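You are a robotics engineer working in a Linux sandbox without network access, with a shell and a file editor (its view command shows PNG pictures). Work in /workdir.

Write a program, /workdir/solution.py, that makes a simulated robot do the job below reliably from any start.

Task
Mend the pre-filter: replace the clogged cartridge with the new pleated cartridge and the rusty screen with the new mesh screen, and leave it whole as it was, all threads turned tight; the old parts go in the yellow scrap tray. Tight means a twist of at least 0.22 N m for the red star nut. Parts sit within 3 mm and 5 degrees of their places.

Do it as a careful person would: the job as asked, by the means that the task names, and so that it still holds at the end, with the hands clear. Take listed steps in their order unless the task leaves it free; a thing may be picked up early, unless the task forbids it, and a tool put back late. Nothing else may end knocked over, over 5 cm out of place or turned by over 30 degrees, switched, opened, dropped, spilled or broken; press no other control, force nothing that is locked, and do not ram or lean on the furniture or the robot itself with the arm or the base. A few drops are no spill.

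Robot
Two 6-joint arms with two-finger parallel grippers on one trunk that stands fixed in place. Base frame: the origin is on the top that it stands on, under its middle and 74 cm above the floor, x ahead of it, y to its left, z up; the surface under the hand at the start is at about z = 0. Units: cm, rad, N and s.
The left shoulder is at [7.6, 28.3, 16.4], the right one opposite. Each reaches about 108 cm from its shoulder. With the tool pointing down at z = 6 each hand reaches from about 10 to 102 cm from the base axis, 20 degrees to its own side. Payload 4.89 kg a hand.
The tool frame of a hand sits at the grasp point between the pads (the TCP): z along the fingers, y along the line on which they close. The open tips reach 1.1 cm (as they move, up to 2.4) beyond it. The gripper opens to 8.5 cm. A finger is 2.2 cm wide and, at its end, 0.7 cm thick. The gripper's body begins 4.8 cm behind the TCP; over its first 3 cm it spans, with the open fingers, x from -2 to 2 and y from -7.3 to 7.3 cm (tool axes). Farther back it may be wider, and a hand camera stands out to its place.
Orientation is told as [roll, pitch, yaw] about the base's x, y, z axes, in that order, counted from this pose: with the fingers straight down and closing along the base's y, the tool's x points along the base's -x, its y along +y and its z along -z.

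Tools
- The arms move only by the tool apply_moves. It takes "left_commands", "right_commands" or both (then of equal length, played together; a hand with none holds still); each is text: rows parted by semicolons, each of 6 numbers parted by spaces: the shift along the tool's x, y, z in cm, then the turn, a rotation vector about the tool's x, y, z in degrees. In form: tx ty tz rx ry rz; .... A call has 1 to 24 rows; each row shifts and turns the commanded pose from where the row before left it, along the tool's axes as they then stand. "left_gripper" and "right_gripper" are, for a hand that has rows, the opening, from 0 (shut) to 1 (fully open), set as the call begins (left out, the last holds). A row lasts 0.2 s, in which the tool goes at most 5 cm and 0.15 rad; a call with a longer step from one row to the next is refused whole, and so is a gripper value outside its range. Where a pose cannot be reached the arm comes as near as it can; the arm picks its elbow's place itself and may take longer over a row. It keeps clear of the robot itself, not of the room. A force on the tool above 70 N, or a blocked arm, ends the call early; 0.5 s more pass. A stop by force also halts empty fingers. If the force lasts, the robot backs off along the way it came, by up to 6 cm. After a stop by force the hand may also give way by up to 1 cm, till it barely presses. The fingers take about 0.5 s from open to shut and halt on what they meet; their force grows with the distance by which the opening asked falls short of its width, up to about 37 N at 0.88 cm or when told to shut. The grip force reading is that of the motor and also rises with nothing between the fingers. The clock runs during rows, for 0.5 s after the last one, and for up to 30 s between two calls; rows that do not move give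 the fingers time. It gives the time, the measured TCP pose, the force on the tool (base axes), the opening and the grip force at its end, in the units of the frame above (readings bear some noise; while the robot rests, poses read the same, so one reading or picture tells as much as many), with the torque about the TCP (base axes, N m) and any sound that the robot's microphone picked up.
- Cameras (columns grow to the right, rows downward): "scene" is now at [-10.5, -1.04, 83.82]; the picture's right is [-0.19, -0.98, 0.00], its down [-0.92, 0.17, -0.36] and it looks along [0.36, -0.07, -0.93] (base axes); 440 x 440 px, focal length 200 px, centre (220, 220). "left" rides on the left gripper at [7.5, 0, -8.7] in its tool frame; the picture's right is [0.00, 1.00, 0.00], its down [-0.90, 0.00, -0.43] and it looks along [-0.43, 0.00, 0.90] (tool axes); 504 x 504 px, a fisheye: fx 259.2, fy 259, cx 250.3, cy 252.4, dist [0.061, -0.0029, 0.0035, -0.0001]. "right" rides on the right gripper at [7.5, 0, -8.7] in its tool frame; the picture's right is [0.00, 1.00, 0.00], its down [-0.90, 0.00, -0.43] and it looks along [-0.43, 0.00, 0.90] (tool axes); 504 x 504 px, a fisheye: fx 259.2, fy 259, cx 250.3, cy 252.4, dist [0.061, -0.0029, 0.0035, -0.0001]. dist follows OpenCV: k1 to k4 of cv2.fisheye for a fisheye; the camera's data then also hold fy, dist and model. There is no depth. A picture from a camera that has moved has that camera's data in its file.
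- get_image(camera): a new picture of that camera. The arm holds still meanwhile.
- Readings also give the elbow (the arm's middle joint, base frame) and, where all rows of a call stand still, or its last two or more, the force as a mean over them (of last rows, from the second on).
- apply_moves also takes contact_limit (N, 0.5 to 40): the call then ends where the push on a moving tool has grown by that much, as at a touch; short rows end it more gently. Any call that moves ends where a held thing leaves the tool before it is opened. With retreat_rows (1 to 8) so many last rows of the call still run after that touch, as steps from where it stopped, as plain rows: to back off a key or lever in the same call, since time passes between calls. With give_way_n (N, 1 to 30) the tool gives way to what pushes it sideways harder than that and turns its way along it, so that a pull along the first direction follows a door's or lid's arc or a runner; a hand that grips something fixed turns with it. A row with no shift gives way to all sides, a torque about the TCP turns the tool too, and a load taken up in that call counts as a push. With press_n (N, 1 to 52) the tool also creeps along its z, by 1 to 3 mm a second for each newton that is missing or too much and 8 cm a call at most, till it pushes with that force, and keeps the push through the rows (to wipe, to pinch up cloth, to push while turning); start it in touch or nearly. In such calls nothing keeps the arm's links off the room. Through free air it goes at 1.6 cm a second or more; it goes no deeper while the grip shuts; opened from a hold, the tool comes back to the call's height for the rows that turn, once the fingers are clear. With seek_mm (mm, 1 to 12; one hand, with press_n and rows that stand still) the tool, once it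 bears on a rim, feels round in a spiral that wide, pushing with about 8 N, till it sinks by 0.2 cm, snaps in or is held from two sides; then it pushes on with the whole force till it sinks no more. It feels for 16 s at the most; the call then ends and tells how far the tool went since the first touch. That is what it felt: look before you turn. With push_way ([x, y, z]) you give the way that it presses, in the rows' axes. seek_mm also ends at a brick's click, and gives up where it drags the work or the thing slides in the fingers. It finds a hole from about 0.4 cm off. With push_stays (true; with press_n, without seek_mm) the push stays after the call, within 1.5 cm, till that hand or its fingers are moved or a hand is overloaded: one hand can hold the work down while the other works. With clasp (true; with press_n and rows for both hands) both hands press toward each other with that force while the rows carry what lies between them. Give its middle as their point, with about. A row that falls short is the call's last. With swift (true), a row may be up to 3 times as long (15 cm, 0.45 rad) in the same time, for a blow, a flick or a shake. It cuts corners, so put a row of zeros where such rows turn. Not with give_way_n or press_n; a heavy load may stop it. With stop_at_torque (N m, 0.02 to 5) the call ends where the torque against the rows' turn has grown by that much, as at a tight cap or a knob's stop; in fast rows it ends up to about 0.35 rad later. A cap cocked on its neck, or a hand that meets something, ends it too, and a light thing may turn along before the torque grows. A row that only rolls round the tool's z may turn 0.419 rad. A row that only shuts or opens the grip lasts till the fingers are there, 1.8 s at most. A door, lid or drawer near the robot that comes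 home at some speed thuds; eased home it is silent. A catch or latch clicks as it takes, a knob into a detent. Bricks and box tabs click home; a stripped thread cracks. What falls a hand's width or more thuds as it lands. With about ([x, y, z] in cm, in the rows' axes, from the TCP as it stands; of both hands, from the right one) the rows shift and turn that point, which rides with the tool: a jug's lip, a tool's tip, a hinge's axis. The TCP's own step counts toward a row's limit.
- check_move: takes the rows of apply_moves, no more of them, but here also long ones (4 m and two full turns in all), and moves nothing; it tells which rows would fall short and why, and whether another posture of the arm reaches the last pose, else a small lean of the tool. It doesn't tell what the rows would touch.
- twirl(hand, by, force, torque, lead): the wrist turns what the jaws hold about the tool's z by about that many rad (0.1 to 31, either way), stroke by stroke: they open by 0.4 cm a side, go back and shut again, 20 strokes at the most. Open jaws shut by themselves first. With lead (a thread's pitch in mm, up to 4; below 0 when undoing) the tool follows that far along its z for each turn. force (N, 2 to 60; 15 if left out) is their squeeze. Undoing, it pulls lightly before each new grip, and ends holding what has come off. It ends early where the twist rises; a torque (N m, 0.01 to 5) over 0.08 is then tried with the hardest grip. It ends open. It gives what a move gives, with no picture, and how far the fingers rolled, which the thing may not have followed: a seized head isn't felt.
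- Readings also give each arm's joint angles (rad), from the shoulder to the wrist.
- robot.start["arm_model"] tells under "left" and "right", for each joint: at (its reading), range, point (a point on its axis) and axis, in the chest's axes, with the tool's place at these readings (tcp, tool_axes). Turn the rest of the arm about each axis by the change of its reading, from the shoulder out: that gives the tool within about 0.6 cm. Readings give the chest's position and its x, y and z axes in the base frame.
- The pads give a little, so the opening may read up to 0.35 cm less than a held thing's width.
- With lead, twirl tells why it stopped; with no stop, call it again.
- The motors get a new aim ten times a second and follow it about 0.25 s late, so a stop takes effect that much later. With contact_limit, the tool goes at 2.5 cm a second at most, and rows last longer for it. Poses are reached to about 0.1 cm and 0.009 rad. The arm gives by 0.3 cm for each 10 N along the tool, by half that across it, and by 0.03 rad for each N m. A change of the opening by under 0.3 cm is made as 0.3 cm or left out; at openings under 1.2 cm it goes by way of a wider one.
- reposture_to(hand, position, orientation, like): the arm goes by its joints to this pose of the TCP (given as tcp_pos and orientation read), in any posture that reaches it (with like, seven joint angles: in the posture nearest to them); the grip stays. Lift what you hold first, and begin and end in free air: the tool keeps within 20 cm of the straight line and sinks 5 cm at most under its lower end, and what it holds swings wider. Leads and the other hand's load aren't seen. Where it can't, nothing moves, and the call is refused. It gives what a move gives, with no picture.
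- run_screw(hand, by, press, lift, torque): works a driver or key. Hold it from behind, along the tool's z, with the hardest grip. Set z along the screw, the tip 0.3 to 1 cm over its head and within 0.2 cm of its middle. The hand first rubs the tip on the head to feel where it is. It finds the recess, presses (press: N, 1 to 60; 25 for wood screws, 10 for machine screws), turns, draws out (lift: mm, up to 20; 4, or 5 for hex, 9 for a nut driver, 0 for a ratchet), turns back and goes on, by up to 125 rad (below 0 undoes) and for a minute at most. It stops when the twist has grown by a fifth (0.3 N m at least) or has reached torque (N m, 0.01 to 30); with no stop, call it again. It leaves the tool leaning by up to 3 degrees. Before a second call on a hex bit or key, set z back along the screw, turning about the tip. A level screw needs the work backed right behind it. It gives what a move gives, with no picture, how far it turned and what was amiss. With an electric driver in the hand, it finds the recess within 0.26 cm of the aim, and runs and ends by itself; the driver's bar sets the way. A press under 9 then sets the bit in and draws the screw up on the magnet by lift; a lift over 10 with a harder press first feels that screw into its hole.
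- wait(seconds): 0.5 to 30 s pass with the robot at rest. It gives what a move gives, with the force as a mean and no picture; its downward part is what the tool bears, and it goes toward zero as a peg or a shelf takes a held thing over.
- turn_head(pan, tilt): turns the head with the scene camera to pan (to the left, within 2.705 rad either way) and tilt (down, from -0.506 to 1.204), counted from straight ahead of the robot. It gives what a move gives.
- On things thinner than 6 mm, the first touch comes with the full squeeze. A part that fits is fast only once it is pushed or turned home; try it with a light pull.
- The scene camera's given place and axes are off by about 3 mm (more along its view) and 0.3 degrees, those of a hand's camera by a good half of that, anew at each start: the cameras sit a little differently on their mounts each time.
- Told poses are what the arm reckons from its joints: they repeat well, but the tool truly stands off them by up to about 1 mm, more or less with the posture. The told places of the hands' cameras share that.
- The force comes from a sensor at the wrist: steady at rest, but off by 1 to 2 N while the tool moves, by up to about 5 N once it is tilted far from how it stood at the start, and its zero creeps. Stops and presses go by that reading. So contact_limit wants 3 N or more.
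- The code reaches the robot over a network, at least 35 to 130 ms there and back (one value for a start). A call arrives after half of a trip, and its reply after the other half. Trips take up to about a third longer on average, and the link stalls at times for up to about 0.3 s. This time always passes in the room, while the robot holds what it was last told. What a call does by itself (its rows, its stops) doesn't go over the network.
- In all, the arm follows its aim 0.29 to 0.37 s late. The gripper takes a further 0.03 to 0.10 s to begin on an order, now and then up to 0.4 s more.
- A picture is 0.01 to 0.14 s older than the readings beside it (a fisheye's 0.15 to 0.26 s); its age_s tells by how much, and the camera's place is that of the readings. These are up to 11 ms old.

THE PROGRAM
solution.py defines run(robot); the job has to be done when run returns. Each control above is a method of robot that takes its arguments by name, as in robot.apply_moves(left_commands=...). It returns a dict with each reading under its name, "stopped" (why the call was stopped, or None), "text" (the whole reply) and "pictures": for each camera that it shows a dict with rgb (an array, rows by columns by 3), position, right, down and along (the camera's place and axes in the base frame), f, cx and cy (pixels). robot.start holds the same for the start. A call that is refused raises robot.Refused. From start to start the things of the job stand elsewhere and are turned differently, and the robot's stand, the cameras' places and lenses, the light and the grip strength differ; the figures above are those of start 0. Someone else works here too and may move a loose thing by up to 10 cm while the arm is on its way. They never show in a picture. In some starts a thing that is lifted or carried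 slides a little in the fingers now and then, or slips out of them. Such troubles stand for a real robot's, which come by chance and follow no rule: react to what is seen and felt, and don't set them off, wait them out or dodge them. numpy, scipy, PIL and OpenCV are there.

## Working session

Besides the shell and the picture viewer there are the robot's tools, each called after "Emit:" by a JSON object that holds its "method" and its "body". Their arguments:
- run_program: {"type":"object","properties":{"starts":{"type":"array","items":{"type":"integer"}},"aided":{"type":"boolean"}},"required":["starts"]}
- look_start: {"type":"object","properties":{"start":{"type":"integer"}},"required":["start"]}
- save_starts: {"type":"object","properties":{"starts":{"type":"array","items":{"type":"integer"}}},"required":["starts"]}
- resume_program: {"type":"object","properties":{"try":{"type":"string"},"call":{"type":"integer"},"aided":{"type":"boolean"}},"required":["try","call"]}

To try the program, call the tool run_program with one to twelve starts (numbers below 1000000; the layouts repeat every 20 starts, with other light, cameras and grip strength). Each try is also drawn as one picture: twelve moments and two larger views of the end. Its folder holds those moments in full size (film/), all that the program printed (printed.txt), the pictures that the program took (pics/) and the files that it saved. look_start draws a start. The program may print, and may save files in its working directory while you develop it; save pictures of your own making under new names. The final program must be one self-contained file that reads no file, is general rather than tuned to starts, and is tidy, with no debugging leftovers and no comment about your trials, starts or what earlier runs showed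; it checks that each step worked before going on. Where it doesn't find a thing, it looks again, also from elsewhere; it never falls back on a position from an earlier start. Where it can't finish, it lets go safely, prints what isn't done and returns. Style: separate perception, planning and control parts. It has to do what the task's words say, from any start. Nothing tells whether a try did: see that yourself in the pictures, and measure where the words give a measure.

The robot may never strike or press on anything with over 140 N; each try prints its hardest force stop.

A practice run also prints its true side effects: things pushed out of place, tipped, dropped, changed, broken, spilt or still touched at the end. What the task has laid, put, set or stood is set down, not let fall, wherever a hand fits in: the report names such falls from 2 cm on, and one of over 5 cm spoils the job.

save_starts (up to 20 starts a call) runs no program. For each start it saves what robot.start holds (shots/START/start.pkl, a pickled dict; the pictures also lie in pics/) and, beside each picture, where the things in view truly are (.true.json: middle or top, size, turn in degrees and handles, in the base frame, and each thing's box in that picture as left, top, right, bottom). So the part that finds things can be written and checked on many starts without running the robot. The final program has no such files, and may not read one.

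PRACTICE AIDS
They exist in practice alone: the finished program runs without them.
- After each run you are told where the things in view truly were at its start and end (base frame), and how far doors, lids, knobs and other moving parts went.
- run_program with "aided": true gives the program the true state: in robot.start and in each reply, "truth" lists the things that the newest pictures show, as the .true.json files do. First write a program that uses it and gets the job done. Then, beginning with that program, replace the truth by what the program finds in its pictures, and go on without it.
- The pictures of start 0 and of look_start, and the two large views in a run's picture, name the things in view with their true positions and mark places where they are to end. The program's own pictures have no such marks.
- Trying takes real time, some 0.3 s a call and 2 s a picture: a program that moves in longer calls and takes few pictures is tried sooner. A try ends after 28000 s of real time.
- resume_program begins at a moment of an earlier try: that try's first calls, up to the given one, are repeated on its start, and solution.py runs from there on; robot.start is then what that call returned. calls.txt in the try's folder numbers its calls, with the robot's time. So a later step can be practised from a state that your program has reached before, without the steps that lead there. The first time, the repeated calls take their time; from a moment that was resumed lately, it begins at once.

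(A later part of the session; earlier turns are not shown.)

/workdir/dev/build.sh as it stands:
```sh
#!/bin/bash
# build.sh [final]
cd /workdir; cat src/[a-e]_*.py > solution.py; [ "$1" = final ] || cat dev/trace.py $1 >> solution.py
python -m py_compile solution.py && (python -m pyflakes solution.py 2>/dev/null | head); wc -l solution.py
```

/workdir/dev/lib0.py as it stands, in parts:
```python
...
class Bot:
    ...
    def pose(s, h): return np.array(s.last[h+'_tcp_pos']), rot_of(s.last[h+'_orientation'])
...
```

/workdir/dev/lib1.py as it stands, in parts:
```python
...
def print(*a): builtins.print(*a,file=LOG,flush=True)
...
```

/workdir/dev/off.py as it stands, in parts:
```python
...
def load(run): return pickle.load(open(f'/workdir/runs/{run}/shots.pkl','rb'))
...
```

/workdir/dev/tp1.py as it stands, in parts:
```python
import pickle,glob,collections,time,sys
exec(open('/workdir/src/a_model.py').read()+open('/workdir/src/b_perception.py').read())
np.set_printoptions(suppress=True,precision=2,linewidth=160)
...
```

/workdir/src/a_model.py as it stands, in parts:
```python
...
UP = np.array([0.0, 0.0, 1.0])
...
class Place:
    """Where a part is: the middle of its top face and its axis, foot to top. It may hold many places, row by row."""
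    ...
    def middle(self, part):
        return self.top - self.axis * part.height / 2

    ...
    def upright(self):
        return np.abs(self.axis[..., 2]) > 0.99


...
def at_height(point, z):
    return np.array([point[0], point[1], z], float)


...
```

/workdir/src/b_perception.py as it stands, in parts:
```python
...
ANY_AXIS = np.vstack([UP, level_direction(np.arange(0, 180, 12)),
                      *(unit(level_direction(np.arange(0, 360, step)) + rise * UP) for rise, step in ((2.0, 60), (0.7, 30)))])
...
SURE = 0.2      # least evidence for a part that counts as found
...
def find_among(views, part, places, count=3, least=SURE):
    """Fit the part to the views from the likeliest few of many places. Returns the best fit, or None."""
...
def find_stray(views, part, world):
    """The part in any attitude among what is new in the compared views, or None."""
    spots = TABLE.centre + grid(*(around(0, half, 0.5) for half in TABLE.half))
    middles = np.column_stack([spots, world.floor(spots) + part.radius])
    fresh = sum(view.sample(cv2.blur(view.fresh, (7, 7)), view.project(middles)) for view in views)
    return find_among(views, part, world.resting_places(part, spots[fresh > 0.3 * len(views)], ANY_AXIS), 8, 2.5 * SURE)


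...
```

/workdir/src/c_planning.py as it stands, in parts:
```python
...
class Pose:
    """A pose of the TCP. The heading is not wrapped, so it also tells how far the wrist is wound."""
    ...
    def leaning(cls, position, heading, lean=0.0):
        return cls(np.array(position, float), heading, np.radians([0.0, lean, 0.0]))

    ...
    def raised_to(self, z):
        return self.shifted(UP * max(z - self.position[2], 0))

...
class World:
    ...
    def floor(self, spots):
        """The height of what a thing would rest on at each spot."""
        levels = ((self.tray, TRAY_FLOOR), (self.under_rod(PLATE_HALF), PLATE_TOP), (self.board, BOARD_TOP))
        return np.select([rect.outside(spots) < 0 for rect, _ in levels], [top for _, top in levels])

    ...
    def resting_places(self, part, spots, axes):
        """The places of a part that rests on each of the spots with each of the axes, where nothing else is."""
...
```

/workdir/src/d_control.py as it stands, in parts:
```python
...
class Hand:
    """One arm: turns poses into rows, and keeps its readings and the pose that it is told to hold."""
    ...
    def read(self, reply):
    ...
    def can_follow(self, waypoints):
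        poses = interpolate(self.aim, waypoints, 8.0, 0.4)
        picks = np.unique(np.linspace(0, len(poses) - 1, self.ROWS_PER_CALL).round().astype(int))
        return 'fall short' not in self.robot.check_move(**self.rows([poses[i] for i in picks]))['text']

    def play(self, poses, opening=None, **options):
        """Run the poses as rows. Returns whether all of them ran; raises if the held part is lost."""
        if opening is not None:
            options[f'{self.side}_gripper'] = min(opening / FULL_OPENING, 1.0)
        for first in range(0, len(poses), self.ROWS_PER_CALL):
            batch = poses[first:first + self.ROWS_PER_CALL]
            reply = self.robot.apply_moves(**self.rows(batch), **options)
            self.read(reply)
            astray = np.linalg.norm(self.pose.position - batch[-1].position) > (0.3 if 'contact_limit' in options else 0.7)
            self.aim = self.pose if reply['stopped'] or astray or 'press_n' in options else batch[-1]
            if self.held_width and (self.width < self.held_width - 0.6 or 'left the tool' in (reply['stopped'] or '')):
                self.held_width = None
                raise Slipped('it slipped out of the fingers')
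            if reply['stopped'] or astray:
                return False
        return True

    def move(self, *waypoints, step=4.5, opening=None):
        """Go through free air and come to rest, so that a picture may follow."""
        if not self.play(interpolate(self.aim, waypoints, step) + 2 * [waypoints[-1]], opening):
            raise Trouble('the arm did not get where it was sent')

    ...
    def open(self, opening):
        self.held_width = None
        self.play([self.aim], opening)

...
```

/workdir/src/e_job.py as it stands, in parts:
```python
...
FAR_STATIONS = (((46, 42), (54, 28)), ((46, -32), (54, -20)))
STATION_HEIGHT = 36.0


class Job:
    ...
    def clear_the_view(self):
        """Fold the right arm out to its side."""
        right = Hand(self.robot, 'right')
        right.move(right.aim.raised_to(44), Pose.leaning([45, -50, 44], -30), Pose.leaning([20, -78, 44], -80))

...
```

```bash
cd /workdir && awk '/> recover/{f=1} f' runs/016_start85/log.txt | grep -v "look_from\|shot\|travel \[Q(\[[23][0-9]\. \|travel \[Q(\[ 29\|gripper: 1.0" | cut -c1-170 | head -90
```

```text
> recover collar
   #76 t153 appl{gripper: 0.54} p[31.06,-20.96,2.85] F[0.1,-0.4,-0.1] Tz0.01 w4.61  
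   #77 t157 wait{seconds: 3.0} p[31.06,-20.96,2.85] F[0.2,-0.3,-0.1] Tz0.01 w4.61  
> locate collar [ 31.07 -20.95   0.29]
> search collar [ 31.07 -20.95   0.29]
  = find_stray [V7,V8,V9] collar -> P([ 31.05 -20.97   0.5 ] [0. 0. 1.]) TRUE [31.1, -21.0, 0.5] top1.0 tilt0
< search P([ 31.05 -20.97   0.5 ] [0. 0. 1.])
> take collar
> pick_up collar
> come_over _ 7.50
!! come_over there is no clear way for the hand
> look_again collar
> look_at_tray
  = find_tray [V10,V11] [ 16.65 -23.9 ] -> [R([ 17.02 -24.01] 0.1),0.89331084] 
> locate collar [ 31.05 -20.97  -0.5 ]
> search collar [ 31.05 -20.97  -0.5 ]
  = find_stray [V12,V13,V14] collar -> P([ 30.96 -20.92   0.58] [0. 0. 1.]) TRUE [31.1, -21.0, 0.5] top1.0 tilt0
< search P([ 30.96 -20.92   0.58] [0. 0. 1.])
> take collar
> pick_up collar
> come_over _ 7.50
> travel [Q([ 30.96 -20.92  10.06] h-30 [0. 0. 0.])] 4.62
   #104 t199 appl{gripper: 0.54} p[31.09,-20.91,10.09] F[0.0,-0.5,0.0] Tz0.00 w4.61  
< come_over G(Q([ 30.96 -20.92   2.56] h-30 [0. 0. 0.]) o4.6)
> aim_anew collar G(Q([ 30.96 -20.92   2.56] h-30 [0. 0. 0.]) o4.6)
  = find_standing V15 collar -> P([ 30.94 -20.96   1.12] [0. 0. 1.]) TRUE [31.1, -21.0, 0.5] top1.0 tilt0
< aim_anew G(Q([ 30.94 -20.96   3.1 ] h-30 [0. 0. 0.]) o4.6)
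   #106 t200 appl p[30.97,-20.91,6.62] F[0.4,-0.3,0.6] Tz-0.01 w4.61  
> aim_anew collar G(Q([ 30.94 -20.96   3.1 ] h-30 [0. 0. 0.]) o4.6)
  = find_standing V16 collar -> P([ 30.91 -20.89   1.14] [0. 0. 1.]) TRUE [31.1, -21.0, 0.5] top1.0 tilt0
< aim_anew G(Q([ 30.91 -20.89   3.13] h-30 [0. 0. 0.]) o4.6)
   #108 t202 appl p[30.99,-20.8,6.64] F[0.5,-0.6,1.5] Tz0.00 w4.61  
> take_hold collar G(Q([ 30.91 -20.89   3.13] h-30 [0. 0. 0.]) o4.6) 5.00
   #109 t204 appl{contact_limit: 5.0} p[31.02,-20.84,3.18] F[0.3,0.4,0.2] Tz0.01 w4.61  
   #110 t205 appl{gripper: 0.0} p[31.02,-20.82,3.32] F[-0.4,0.3,4.2] Tz0.01 w0.00  
   #111 t207 appl{gripper: 0.54} p[31.02,-20.81,3.3] F[0.1,-0.7,0.3] Tz0.00 w4.64  
   #112 t209 appl p[31.0,-20.8,9.2] F[-0.2,-0.5,-0.5] Tz0.00 w4.64  
!! take_hold the collar could not be gripped
> look_again collar
> look_at_tray
  = find_tray [V17,V18] [ 17.02 -24.01] -> [R([ 16.89 -24.09] 1.3),0.89278454] 
> locate collar [ 30.96 -20.92  -0.42]
> search collar [ 30.96 -20.92  -0.42]
  = find_stray [V19,V20,V21] collar -> P([ 30.95 -21.12   0.54] [0. 0. 1.]) TRUE [31.0, -21.2, 0.5] top1.0 tilt0
< search P([ 30.95 -21.12   0.54] [0. 0. 1.])
> take collar
> pick_up collar
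> come_over _ 7.50
> travel [Q([ 30.95 -21.12  10.06] h-20 [0. 0. 0.])] 4.62
   #130 t232 appl{gripper: 0.54} p[31.04,-21.08,10.12] F[-0.2,-0.3,1.1] Tz0.01 w4.64  
< come_over G(Q([ 30.95 -21.12   2.56] h-20 [0. 0. 0.]) o4.6)
> aim_anew collar G(Q([ 30.95 -21.12   2.56] h-20 [0. 0. 0.]) o4.6)
  = find_standing V22 collar -> P([ 30.82 -21.16   1.12] [0. 0. 1.]) TRUE [31.0, -21.2, 0.5] top1.0 tilt0
< aim_anew G(Q([ 30.82 -21.16   3.14] h-20 [0. 0. 0.]) o4.6)
   #132 t234 appl p[30.93,-21.15,6.71] F[0.3,-0.4,0.4] Tz0.01 w4.64  
> aim_anew collar G(Q([ 30.82 -21.16   3.14] h-20 [0. 0. 0.]) o4.6)
  = find_standing V23 collar -> P([ 30.81 -21.16   1.16] [0. 0. 1.]) TRUE [31.0, -21.2, 0.5] top1.0 tilt0
< aim_anew G(Q([ 30.81 -21.16   3.18] h-20 [0. 0. 0.]) o4.6)
   #134 t235 appl p[30.93,-21.14,6.71] F[0.0,-0.2,0.5] Tz0.02 w4.64  
> take_hold collar G(Q([ 30.81 -21.16   3.18] h-20 [0. 0. 0.]) o4.6) 5.00
   #135 t237 appl{contact_limit: 5.0} p[30.91,-21.13,3.2] F[-0.5,-0.7,0.6] Tz0.01 w4.64  
   #136 t238 appl{gripper: 0.0} p[30.91,-21.12,3.33] F[-0.5,-0.1,4.0] Tz0.00 w0.00  
   #137 t240 appl{gripper: 0.54} p[30.91,-21.11,3.17] F[-0.1,-0.5,0.8] Tz0.00 w4.61  
   #138 t241 appl p[30.92,-21.09,9.22] F[-0.5,0.2,0.0] Tz-0.03 w4.61  
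!! take_hold the collar could not be gripped
> look_again collar
> look_at_tray
  = find_tray [V24,V25] [ 16.89 -24.09] -> [R([ 16.96 -24.1 ] 0.4),0.8935258] 
> locate collar [ 30.95 -21.12  -0.46]
> search collar [ 30.95 -21.12  -0.46]
  = find_stray [V26,V27,V28] collar -> P([ 30.62 -22.21   0.37] [-0.07  0.03  1.  ]) TRUE [30.7, -22.2, 0.5] top1.0 tilt0
< search P([ 30.62 -22.21   0.37] [-0.07  0.03  1.  ])
> take collar
> pick_up collar
> come_over _ 7.50
!! come_over there is no clear way for the hand
> look_again collar
> look_at_tray
  = find_tray [V29,V30] [ 16.96 -24.1 ] -> [R([ 16.94 -24.05] 0.4),0.89285713] 
> locate collar [ 30.7  -22.24  -0.63]
> search collar [ 30.7  -22.24  -0.63]
  = find_stray [V31,V32,V33] collar -> P([ 30.67 -22.13   0.54] [0. 0. 1.]) TRUE [30.7, -22.2, 0.5] top1.0 tilt0
< search P([ 30.67 -22.13   0.54] [0. 0. 1.])
> take collar
> pick_up collar
> come_over _ 7.50
   #169 check : row 3, 4, 5, 6 (row 3: the arm would meet the other arm; short by 7.7 cm and 0.017
   #170 check : row 3, 4, 5, 6 (row 3: the arm would meet the other arm; short by 7.4 cm and 0.0 r
   #171 check : row 3, 4, 5, 6 (row 3: the arm would meet the other arm; short by 7.4 cm and 0.0 r
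   #172 check : row 3, 4, 5, 6 (row 3: the arm would meet the other arm; short by 7.4 cm and 0.0 r
```

```bash
cd /workdir && python - <<'EOF'
import pickle
S=pickle.load(open('runs/016_start80/shots.pkl','rb'))
last=None
for i,s in enumerate(S):
    t=next((t for t in s['truth'] or [] if t['name'].startswith('brass')),None)
    if t and (t['centre'],t['yaw'])!=last:
        last=(t['centre'],t['yaw']); print(i,s['tag'],last)
EOF
grep -n "@@" runs/016_start80/log.txt runs/016_start83/log.txt
```

```text
0  ([17.0, 0.5, 9.2], -90.0)
6 ecover:star/locate:star/search:star/look_fro ([16.3, 0.9, 9.2], -58.0)
11 take:star/pick_up:star ([16.3, 0.9, 9.1], -58.0)
13 park:coll/set_down ([16.3, 0.9, 9.2], -58.0)
17 put_asid/set_down/search:dome/look_fro ([16.3, 0.9, 9.1], -58.0)
81 take:star/pick_up:star ([16.3, 0.8, 9.1], -58.0)
83 screw_on:star/put_asid/set_down ([16.3, 0.8, 9.2], -58.0)
runs/016_start80/log.txt:230:@@ drop dome [31.04 -0.93 36.93]
runs/016_start80/log.txt:361:@@ drop dome [31.16 -1.57 29.7 ]
runs/016_start80/log.txt:401:@@ drop dome [ 35.21 -12.96   5.1 ]
runs/016_start80/log.txt:525:@@ drop dome [31.16 -1.7  19.29]
runs/016_start80/log.txt:815:@@ drop pleated cartridge [20.86 15.1  22.43]
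runs/016_start83/log.txt:145:@@ drop dome [31.94 -0.03 36.74]
runs/016_start83/log.txt:310:@@ drop clogged cartridge [ 19.88 -19.66  24.88]
runs/016_start83/log.txt:396:@@ drop clogged cartridge [20.78  3.37 25.02]
runs/016_start83/log.txt:524:@@ drop clogged cartridge [17.34 -3.39 24.96]
runs/016_start83/log.txt:642:@@ drop pleated cartridge [12.32 21.41 12.19]
```

```bash
cd /workdir && sed -n 28,125p runs/016_start80/log.txt | cut -c1-210
```

```text
  = find_nut_on_rod V5 [16.97  0.55] -> P([16.9   0.43 18.08] [0. 0. 1.]) 
  = calibrate [[V3,[16.92  0.56 18.16]],[V4,[16.97  0.55 18.12]],[V5,[16.9   0.43 18.08]]] -> [[16.95  0.48],[-0.07  0.01  0.11]] 
> transfer star nut _
> take star nut
> unscrew_nut
   #16 t29 appl{gripper: 0.65} p[16.87,0.57,22.13] F[0.0,0.1,0.6] Tz-0.02 w5.52  
   #17 t31 appl p[16.89,0.55,18.93] F[-0.2,0.4,0.7] Tz0.01 w5.52  
   #18 t32 appl p[16.98,0.45,18.95] F[0.0,0.2,1.1] Tz0.00 w5.52  
   #19 t34 appl p[16.93,0.57,18.98] F[-0.6,-0.1,0.7] Tz0.01 w5.52  
   #20 t35 appl p[16.9,0.47,18.99] F[0.0,0.6,0.3] Tz-0.01 w5.52  
   #21 t36 appl{gripper: 0.6} p[16.9,0.47,18.99] F[-0.1,0.1,0.3] Tz-0.02 w5.12  
   #22 t37 appl p[16.9,0.47,18.99] F[-0.2,0.2,0.2] Tz-0.01 w5.12  
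   #23 t39 appl{gripper: 0.0} p[16.94,0.5,18.99] F[0.6,3.8,3.4] Tz0.03 w3.47  
   #24 t42 appl p[16.99,0.42,19.1] F[1.1,-0.9,0.5] Tz-0.04 w3.33  
   #25 t44 appl{gripper: 0.6} p[16.9,0.45,19.08] F[0.2,0.2,-0.1] Tz-0.01 w5.15  
   #26 t47 appl p[16.95,0.44,19.04] F[-0.1,0.1,0.3] Tz0.00 w5.15  
   #27 t49 appl{gripper: 0.0} p[16.94,0.46,19.09] F[0.7,3.8,1.0] Tz-0.04 w3.44  
   #28 t53 appl p[16.97,0.47,19.18] F[-0.2,3.3,0.4] Tz-0.04 w3.33  
   #29 t54 appl{gripper: 0.6} p[16.96,0.36,19.3] F[-0.2,0.2,0.4] Tz-0.01 w5.15  
   #30 t58 appl p[16.94,0.39,19.25] F[0.4,0.0,0.4] Tz-0.01 w5.15  
   #31 t59 appl{gripper: 0.0} p[16.99,0.44,19.24] F[1.1,1.6,0.9] Tz-0.03 w3.44  
   #32 t63 appl p[16.96,0.48,19.38] F[1.0,2.9,1.4] Tz-0.04 w3.33  
   #33 t64 appl{gripper: 0.6} p[16.96,0.35,19.34] F[0.2,-0.2,0.1] Tz0.00 w5.15  
   #34 t67 appl p[16.96,0.36,19.38] F[-0.2,0.1,-0.3] Tz0.00 w5.15  
   #35 t69 appl{gripper: 0.0} p[16.97,0.43,19.39] F[0.1,-0.1,0.4] Tz-0.04 w3.44  
   #36 t73 appl p[16.96,0.45,19.53] F[-0.1,-0.4,-0.7] Tz-0.03 w3.44  
   #37 t74 appl{gripper: 0.6} p[16.96,0.45,19.52] F[0.2,-0.7,-0.8] Tz-0.01 w5.12  
   #38 t78 appl p[16.95,0.45,19.55] F[0.5,0.1,-0.1] Tz-0.01 w5.12  
   #39 t79 appl{gripper: 0.0} p[16.97,0.46,19.57] F[0.1,0.3,0.0] Tz0.00 w3.52  
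   #40 t83 appl p[16.97,0.44,19.66] F[-0.1,-0.2,0.0] Tz-0.04 w3.52  
   #41 t84 appl{gripper: 0.6} p[16.97,0.44,19.66] F[-0.1,-0.1,-0.4] Tz-0.01 w5.12  
   #42 t88 appl p[16.97,0.44,19.66] F[0.4,-0.1,-0.5] Tz-0.01 w5.12  
   #43 t90 appl{gripper: 0.0} p[16.97,0.45,19.68] F[-0.1,-0.8,-0.3] Tz-0.04 w3.60  
   #44 t94 appl p[16.96,0.43,19.8] F[0.1,-0.5,0.0] Tz-0.01 w3.55  
   #45 t96 appl{gripper: 0.6} p[16.96,0.45,19.89] F[0.4,-0.4,-0.2] Tz-0.01 w5.09  
   #46 t100 appl p[16.96,0.44,19.87] F[-0.4,-0.4,0.0] Tz-0.01 w5.09  
   #47 t102 appl{gripper: 0.0} p[16.96,0.45,19.89] F[-0.2,-0.4,0.3] Tz-0.01 w3.60  
   #48 t106 appl p[16.98,0.44,19.98] F[0.2,-0.5,0.1] Tz-0.01 w3.60  
   #49 t108 appl{contact_limit: 4.0} p[16.97,0.45,21.22] F[-0.3,-0.3,-0.3] Tz-0.01 w3.60  
   #50 t109 appl p[16.97,0.45,19.98] F[-0.2,0.6,8.4] Tz0.01 w3.60  
   #51 t110 appl{gripper: 0.6} p[16.97,0.45,19.98] F[0.0,-0.1,0.5] Tz0.01 w5.09  
   #52 t114 appl p[16.95,0.44,19.65] F[0.5,0.3,0.2] Tz0.00 w5.09  
   #53 t116 appl{gripper: 0.0} p[16.96,0.44,19.67] F[0.5,0.3,0.0] Tz-0.01 w3.55  
   #54 t120 appl p[17.1,0.64,19.78] F[2.7,2.8,-0.6] Tz-0.01 w0.00 STOP in row 15 (left hand): the held thing left the tool; the commanded pose is now the measured  
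!! unscrew_nut it slipped out of the fingers
> recover star nut
   #55 t122 appl{gripper: 0.65} p[17.15,0.76,19.71] F[2.2,3.5,-2.0] Tz-0.07 w5.52  
   #56 t125 wait{seconds: 3.0} p[17.14,0.76,19.71] F[2.3,3.8,-1.6] Tz-0.07 w5.52  
> locate star nut [17.16  0.78 17.06]
> come_over_rod star nut 18.10
> come_over [G(Q([16.95  0.48 18.95] h-20 [0. 0. 0.]) o5.5),G(Q([16.95  0.48 18.95] h-30 [0. 0. 0.]) o5.5),G(Q([16.95  0.48 18.95] h-10 [0. 0. 0.]) o5.5)] 3.75
> travel [Q([16.95  0.48 22.7 ] h-20 [0. 0. 0.])] 5.50
   #59 t130 appl{gripper: 0.65} p[16.89,0.44,22.71] F[-0.3,0.2,0.8] Tz0.00 w5.57  
< come_over G(Q([16.95  0.48 18.95] h-20 [0. 0. 0.]) o5.5)
< come_over_rod G(Q([16.95  0.48 18.95] h-20 [0. 0. 0.]) o5.5)
> feel_top star nut
   #60 t132 appl p[16.9,0.46,23.75] F[0.6,-0.4,-0.4] Tz-0.01 w5.57  
   #61 t133 appl{gripper: 0.18} p[16.9,0.46,23.74] F[0.3,-0.3,-0.1] Tz-0.01 w1.57  
   #62 t136 appl{contact_limit: 4.0} p[16.9,0.43,21.24] F[-0.3,-0.4,1.3] Tz0.00 w1.57 STOP in row 11 (left hand): the force on the tool changed by as much as was asked; the commanded  
   #63 t137 appl p[16.88,0.42,23.21] F[0.3,-0.2,-0.3] Tz-0.03 w1.57  
< feel_top 18.78
> take star nut
> unscrew_nut
> travel [Q([16.95  0.48 22.63] h-211 [-0.  0. -0.])] 5.50
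   #65 t143 appl{gripper: 0.65} p[16.89,0.42,24.99] F[0.1,-0.4,-0.1] Tz-0.01 w5.57  
   #66 t145 appl{gripper: 0.65} p[16.89,0.43,22.68] F[0.4,-0.2,0.0] Tz0.00 w5.57  
   #67 t146 appl{gripper: 0.65} p[16.88,0.43,22.69] F[0.0,-0.1,-0.1] Tz0.01 w5.57  
   #68 t147 appl p[16.84,0.36,19.73] F[-1.4,-2.4,2.1] Tz0.04 w5.60  
   #69 t149 appl p[16.91,0.4,19.61] F[-3.3,-5.0,3.2] Tz0.08 w5.63  
   #70 t150 appl p[16.92,0.43,19.61] F[-3.9,-4.9,3.2] Tz0.06 w5.63  
   #71 t151 appl p[16.95,0.45,19.61] F[-3.7,-4.9,3.4] Tz0.05 w5.63  
   #72 t152 appl{gripper: 0.6} p[16.97,0.49,19.6] F[-3.4,-5.2,2.5] Tz0.06 w5.25  
   #73 t153 appl p[16.97,0.5,19.6] F[-3.6,-4.9,2.4] Tz0.06 w5.25  
   #74 t155 appl{gripper: 0.0} p[17.03,0.41,19.86] F[-0.7,-8.1,5.4] Tz0.02 w3.39  
   #75 t158 appl p[16.83,0.68,19.72] F[-7.7,0.9,2.2] Tz0.02 w3.33  
   #76 t160 appl{contact_limit: 4.0} p[16.94,0.68,20.23] F[-1.2,1.2,5.7] Tz-0.01 w3.33 STOP in row 4 (left hand): the force on the tool changed by as much as was asked; the commanded p 
   #77 t161 appl p[17.04,0.49,20.22] F[-3.7,5.0,19.1] Tz-0.04 w3.33  
   #78 t164 appl{gripper: 0.6} p[17.05,0.48,20.23] F[0.1,0.5,-0.3] Tz-0.01 w5.12  
   #79 t167 appl p[17.06,0.46,19.52] F[-0.1,-0.5,0.3] Tz0.00 w5.12  {heard: thud}
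   #80 t169 appl{gripper: 0.0} p[17.05,0.43,19.52] F[-1.4,-1.7,0.5] Tz0.02 w0.80  
!! unscrew_nut the nut could not be gripped
> recover star nut
   #81 t170 appl{gripper: 0.65} p[17.06,0.45,19.51] F[-0.3,-0.4,0.3] Tz0.01 w5.57  
   #82 t174 wait{seconds: 3.0} p[17.06,0.45,19.51] F[0.1,-0.6,0.0] Tz0.00 w5.57  
> locate star nut [17.08  0.45 16.86]
> come_over_rod star nut 18.10
> come_over [G(Q([16.95  0.48 18.95] h-20 [0. 0. 0.]) o5.5),G(Q([16.95  0.48 18.95] h-30 [0. 0. 0.]) o5.5),G(Q([16.95  0.48 18.95] h-10 [0. 0. 0.]) o5.5)] 3.75
> travel [Q([16.95  0.48 22.7 ] h-20 [0. 0. 0.])] 5.50
   #85 t180 appl{gripper: 0.65} p[17.07,0.46,24.81] F[-0.2,-0.2,0.2] Tz0.00 w5.57  
   #86 t182 appl{gripper: 0.65} p[17.09,0.46,22.52] F[0.2,0.3,0.6] Tz0.01 w5.57  
< come_over G(Q([16.95  0.48 18.95] h-20 [0. 0. 0.]) o5.5)
< come_over_rod G(Q([16.95  0.48 18.95] h-20 [0. 0. 0.]) o5.5)
> feel_top star nut
   #87 t183 appl p[16.99,0.49,23.58] F[0.5,0.2,-0.2] Tz-0.01 w5.57  
   #88 t184 appl{gripper: 0.18} p[16.99,0.49,23.57] F[0.4,0.1,-0.1] Tz-0.02 w1.57  
   #89 t188 appl{contact_limit: 4.0} p[17.08,0.45,19.18] F[-0.3,-0.1,0.7] Tz0.01 w1.57  
   #90 t189 appl p[17.05,0.45,21.19] F[0.0,-0.1,-0.1] Tz-0.02 w1.57  
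> search star nut [17.08  0.45 16.86]
```

```bash
cd /workdir && sed -n 28,76p runs/015_start80/log.txt | cut -c1-130
```

```text
  = find_nut_on_rod V5 [16.91  0.57] -> P([16.93  0.44 18.1 ] [0. 0. 1.]) 
  = calibrate [[V3,[16.92  0.58 18.12]],[V4,[16.91  0.57 18.16]],[V5,[16.93  0.44 18.1 ]]] -> [[16.94  0.5 ],[-0.06  0.02  0.06]] 
> transfer star nut _
> take star nut
> unscrew_nut
   #16 t30 appl p[16.88,0.63,18.95] F[-0.1,-0.1,1.1] Tz0.02 w5.52  
   #17 t31 appl p[16.97,0.41,18.92] F[-0.3,0.1,0.5] Tz0.00 w5.52  
   #18 t32 appl p[16.98,0.52,19.06] F[-0.3,0.0,0.4] Tz0.00 w5.52  
   #19 t34 appl p[16.96,0.5,18.93] F[-0.6,0.0,0.5] Tz-0.01 w5.52  
   #20 t35 appl{gripper: 0.6} p[16.96,0.5,18.93] F[-0.1,0.3,0.4] Tz-0.01 w5.12  
   #21 t36 appl p[16.96,0.5,18.93] F[-0.2,0.2,0.4] Tz-0.01 w5.12  
   #22 t38 appl{gripper: 0.0} p[16.95,0.49,18.95] F[-0.5,0.6,3.5] Tz-0.04 w3.47  
   #23 t41 appl p[16.97,0.52,19.01] F[0.0,-0.6,0.4] Tz-0.04 w3.33  
   #24 t42 appl{gripper: 0.6} p[16.97,0.52,19.0] F[-0.2,-0.5,0.0] Tz-0.01 w5.15  
   #25 t46 appl p[16.96,0.51,18.96] F[-0.3,-0.1,0.6] Tz0.01 w5.15  
   #26 t48 appl{gripper: 0.0} p[16.96,0.5,19.04] F[-0.6,-0.2,0.4] Tz-0.02 w3.44  
   #27 t52 appl p[16.98,0.46,19.16] F[0.3,-0.3,-0.1] Tz-0.04 w3.33  
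   #28 t53 appl{gripper: 0.6} p[16.89,0.46,19.17] F[-0.6,-0.3,0.0] Tz-0.01 w5.15  
   #29 t57 appl p[16.93,0.51,19.2] F[0.5,-0.3,0.1] Tz-0.01 w5.15  
   #30 t58 appl{gripper: 0.0} p[16.94,0.5,19.21] F[-0.3,-0.6,1.1] Tz-0.03 w3.44  
   #31 t62 appl p[16.97,0.47,19.28] F[0.3,0.1,0.1] Tz-0.05 w3.33  
   #32 t63 appl{gripper: 0.6} p[16.9,0.46,19.3] F[0.6,-0.6,-0.1] Tz0.00 w5.15  
   #33 t66 appl p[16.96,0.45,19.29] F[-0.2,-0.1,0.4] Tz-0.01 w5.15  
   #34 t67 appl{gripper: 0.0} p[16.97,0.47,19.32] F[-0.6,0.0,0.9] Tz-0.02 w3.47  
   #35 t71 appl p[16.97,0.48,19.45] F[0.1,-0.1,0.2] Tz-0.05 w3.33  
   #36 t72 appl{gripper: 0.6} p[16.97,0.48,19.45] F[-0.5,0.0,-0.8] Tz-0.01 w5.15  
   #37 t76 appl p[16.9,0.47,19.45] F[-0.2,-0.3,0.2] Tz-0.01 w5.15  
   #38 t78 appl{gripper: 0.0} p[16.92,0.51,19.46] F[-0.5,-0.3,0.7] Tz-0.03 w3.44  
   #39 t82 appl p[16.96,0.5,19.56] F[-0.2,0.0,0.3] Tz0.00 w3.33  
   #40 t84 appl{gripper: 0.6} p[16.97,0.48,19.66] F[0.3,0.1,-0.8] Tz-0.02 w5.15  
   #41 t88 appl p[16.96,0.46,19.64] F[-0.4,-0.2,0.2] Tz0.00 w5.15  
   #42 t90 appl{gripper: 0.0} p[16.97,0.47,19.65] F[-0.1,0.1,0.2] Tz-0.02 w3.47  
   #43 t94 appl p[16.96,0.48,19.75] F[0.0,-0.1,0.1] Tz-0.03 w3.44  
   #44 t95 appl{gripper: 0.6} p[16.96,0.48,19.75] F[0.2,0.4,-0.2] Tz-0.01 w5.12  
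   #45 t99 appl p[16.95,0.48,19.79] F[-0.3,0.1,0.1] Tz-0.01 w5.12  
   #46 t100 appl{gripper: 0.0} p[16.97,0.47,19.8] F[-0.4,-0.2,0.3] Tz-0.01 w3.52  
   #47 t104 appl p[16.96,0.49,19.91] F[0.4,0.0,0.6] Tz-0.02 w3.52  
   #48 t106 appl{contact_limit: 4.0} p[16.97,0.5,21.12] F[0.1,-0.4,-0.1] Tz-0.02 w3.52  
> park star nut
> carry_to _
> come_over _ 5.50
> travel [Q([31.   -9.    8.15] h-20 [0. 0. 0.])] 5.50
   #51 t110 appl p[29.21,-7.85,25.17] F[-0.4,0.3,-0.5] Tz0.00 w3.52  
   #52 t112 appl p[29.23,-7.84,25.23] F[-0.2,-0.3,-0.5] Tz0.00 w3.52  
@@ drop star nut [29.23 -7.84 25.23]
   #53 t113 appl{gripper: 0.65} p[30.99,-9.0,19.56] F[-0.6,-0.3,0.4] Tz0.01 w5.52  {heard: thud}
!! travel dropped on purpose
> recover star nut
   #54 t114 appl{gripper: 0.65} p[30.99,-8.99,19.58] F[-0.2,-0.4,0.2] Tz0.01 w5.52  
```

```bash
cd /workdir && python - <<'EOF'
def sub(f,a,b,n=1):
    s=open(f).read(); assert s.count(a)==n,(f,a,s.count(a)); open(f,'w').write(s.replace(a,b))
A,B,C,D,E=['src/'+n for n in('a_model.py','b_perception.py','c_planning.py','d_control.py','e_job.py')]
sub(D,"""            astray = np.linalg.norm(self.pose.position - batch[-1].position) > (0.3 if 'contact_limit' in options else 0.7)
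            self.aim = self.pose if reply['stopped'] or astray or 'press_n' in options else batch[-1]
""","""            miss = np.linalg.norm(self.pose.position - batch[-1].position)
            halted = reply['stopped'] or miss > 0.7
            gave_way = 'press_n' in options or ('contact_limit' in options and miss > 0.25)
            self.aim = self.pose if halted or gave_way else batch[-1]
""")
sub(D,"            if reply['stopped'] or astray:\n","            if halted:\n")
sub(B,"""    return find_among(views, part, world.resting_places(part, spots[fresh > 0.3 * len(views)], ANY_AXIS), 8, 2.5 * SURE)
""","""    place = find_among(views, part, world.resting_places(part, spots[fresh > 0.3 * len(views)], ANY_AXIS), 8, 2.5 * SURE)
    if place and place.upright():
        return Place(at_height(place.middle(part), world.floor(place.top) + part.height), UP)
    return place
""")
EOF
cat src/[a-d]_*.py > solution.py && cat >> solution.py <<'EOF'

def run(robot):
    right=Hand(robot,'right'); left=Hand(robot,'left')
    right.move(right.aim.raised_to(44), Pose.leaning([45, -50, 44], -30), Pose.leaning([20, -78, 44], -80))
    left.move(Pose.leaning([30,0,36],-20))
    for fold in (None, Pose.leaning([0,-85,40],-100), Pose.leaning([-22,-75,40],-125)):
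        if fold: right.move(fold)
        print(right.pose.position, right.joints.round(2))
        for y in (-20,-25,-30,-36,-42):
            row=''
            for x in (20,26,32,40,50):
                row+=' '+''.join('x' if left.can_follow([Pose.leaning([34,-10,z],-20),Pose.leaning([x,y,z],-20),Pose.leaning([x,y,4],-20)]) else '.' for z in (25,32))
            print(y,row)
EOF
```

```text
(no output)
```

Emit:
{"method": "run_program", "body": {"starts": [85], "aided": true}}

```text
start 85: the program ran to its end; ended at 20 s after 154 calls; force stops 0; side effects: none; picture: runs/017_start85/film.png
truly, at the start (base frame, cm): pleated cartridge middle [9.2, 6.3, 3.4], turned -179.0 degrees; mesh screen middle [12.9, 15.2, 2.9], turned 91.0 degrees; clear sight dome middle [17.0, -4.5, 9.9], turned -90.0 degrees; black sealing collar middle [17.0, -4.5, 15.8], turned -90.0 degrees; red star nut middle [17.0, -4.5, 17.2], turned -90.0 degrees; clogged cartridge middle [17.0, -4.5, 7.4], turned -90.0 degrees; rusty screen middle [17.0, -4.5, 12.4], turned -90.0 degrees; scrap tray top [17.0, -24.0, 1.0], turned -90.0 degrees; pre-filter leaflet middle [45.4, 0.7, 13.3], turned -91.0 degrees
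truly, at the end (base frame, cm): pleated cartridge middle [9.2, 6.3, 3.4], turned -179.0 degrees; mesh screen middle [12.9, 15.2, 2.9], turned 91.0 degrees; clear sight dome middle [17.0, -4.5, 9.9], turned -90.0 degrees; black sealing collar middle [17.0, -4.5, 15.8], turned -90.0 degrees; red star nut middle [17.0, -4.5, 17.2], turned -90.0 degrees; clogged cartridge middle [17.0, -4.5, 7.4], turned -90.0 degrees; rusty screen middle [17.0, -4.5, 12.4], turned -90.0 degrees; scrap tray top [17.0, -24.0, 1.0], turned -90.0 degrees; pre-filter leaflet middle [45.4, 0.7, 13.3], turned -91.0 degrees; brass pre-filter head middle [17.0, -4.5, 9.2], turned -90.0 degrees; blue service board middle [17.0, -4.5, 0.3], turned -90.0 degrees; yellow scrap tray middle [17.0, -24.0, 2.1], turned -90.0 degrees
[ 19.98 -77.96  44.1 ] [-1.55 -0.27  0.    1.56  1.29  1.57 -0.16]
-20  .. .. xx xx xx
-25  .. .. .. xx xx
-30  .. .. .. xx x.
-36  .. .. .. x. ..
-42  .. .. .. .. ..
[-3.000e-02 -8.494e+01  4.017e+01] [-2.02 -0.18  0.    1.59  1.42  1.57 -0.28]
-20  xx xx xx xx xx
-25  xx xx xx xx xx
-30  .. x. xx xx x.
-36  .. .. .. x. ..
-42  .. .. .. .. ..
[-22.03 -74.98  40.12] [-2.59 -0.18  0.    1.59  1.41  1.57 -0.41]
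-20  xx xx xx xx xx
-25  xx xx xx xx xx
-30  xx xx xx xx x.
-36  .. xx xx x. ..
-42  .. .. .. .. ..
```

View /workdir/runs/017_start85/film.png

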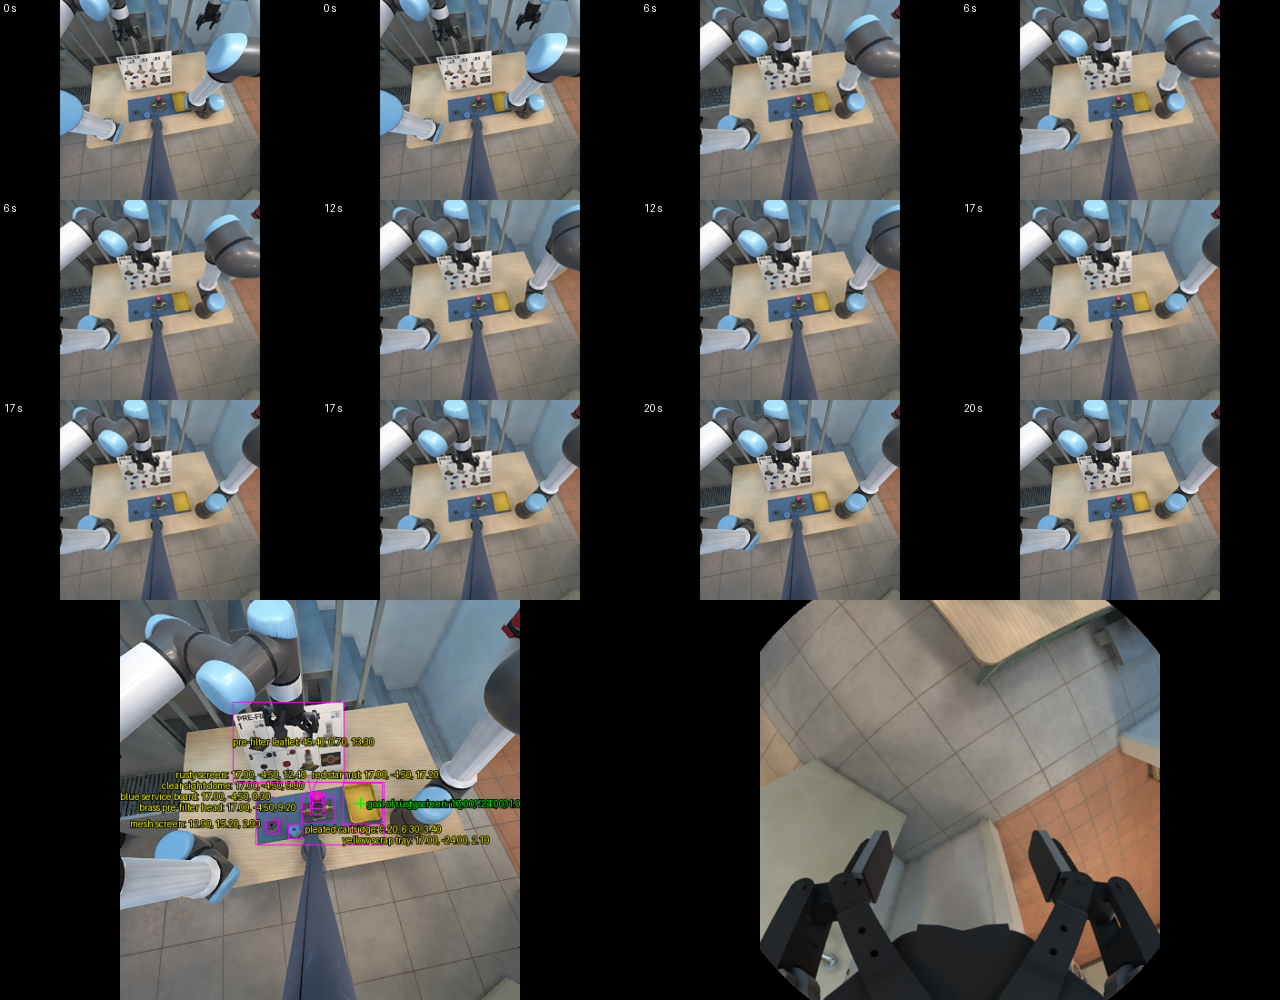

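```bash
cd /workdir && python - <<'EOF'
def sub(f,a,b,n=1):
    s=open(f).read(); assert s.count(a)==n,(f,a,s.count(a)); open(f,'w').write(s.replace(a,b))
E='src/e_job.py'
sub(E,'''        """Fold the right arm out to its side."""''','''        """Swing the right arm round to its side, out of the left one's way."""''')
sub(E,"""Pose.leaning([45, -50, 44], -30), Pose.leaning([20, -78, 44], -80))""","""*(Pose.leaning(position, heading) for position, heading in RIGHT_ARM_AWAY))""")
sub(E,"STATION_HEIGHT = 36.0\n","STATION_HEIGHT = 36.0\nRIGHT_ARM_AWAY = (((45, -50, 44), -30), ((20, -76, 44), -80), ((-15, -67, 44), -125))\n")
EOF
dev/build.sh dev/drop.py
```

```text
1559 solution.py
```

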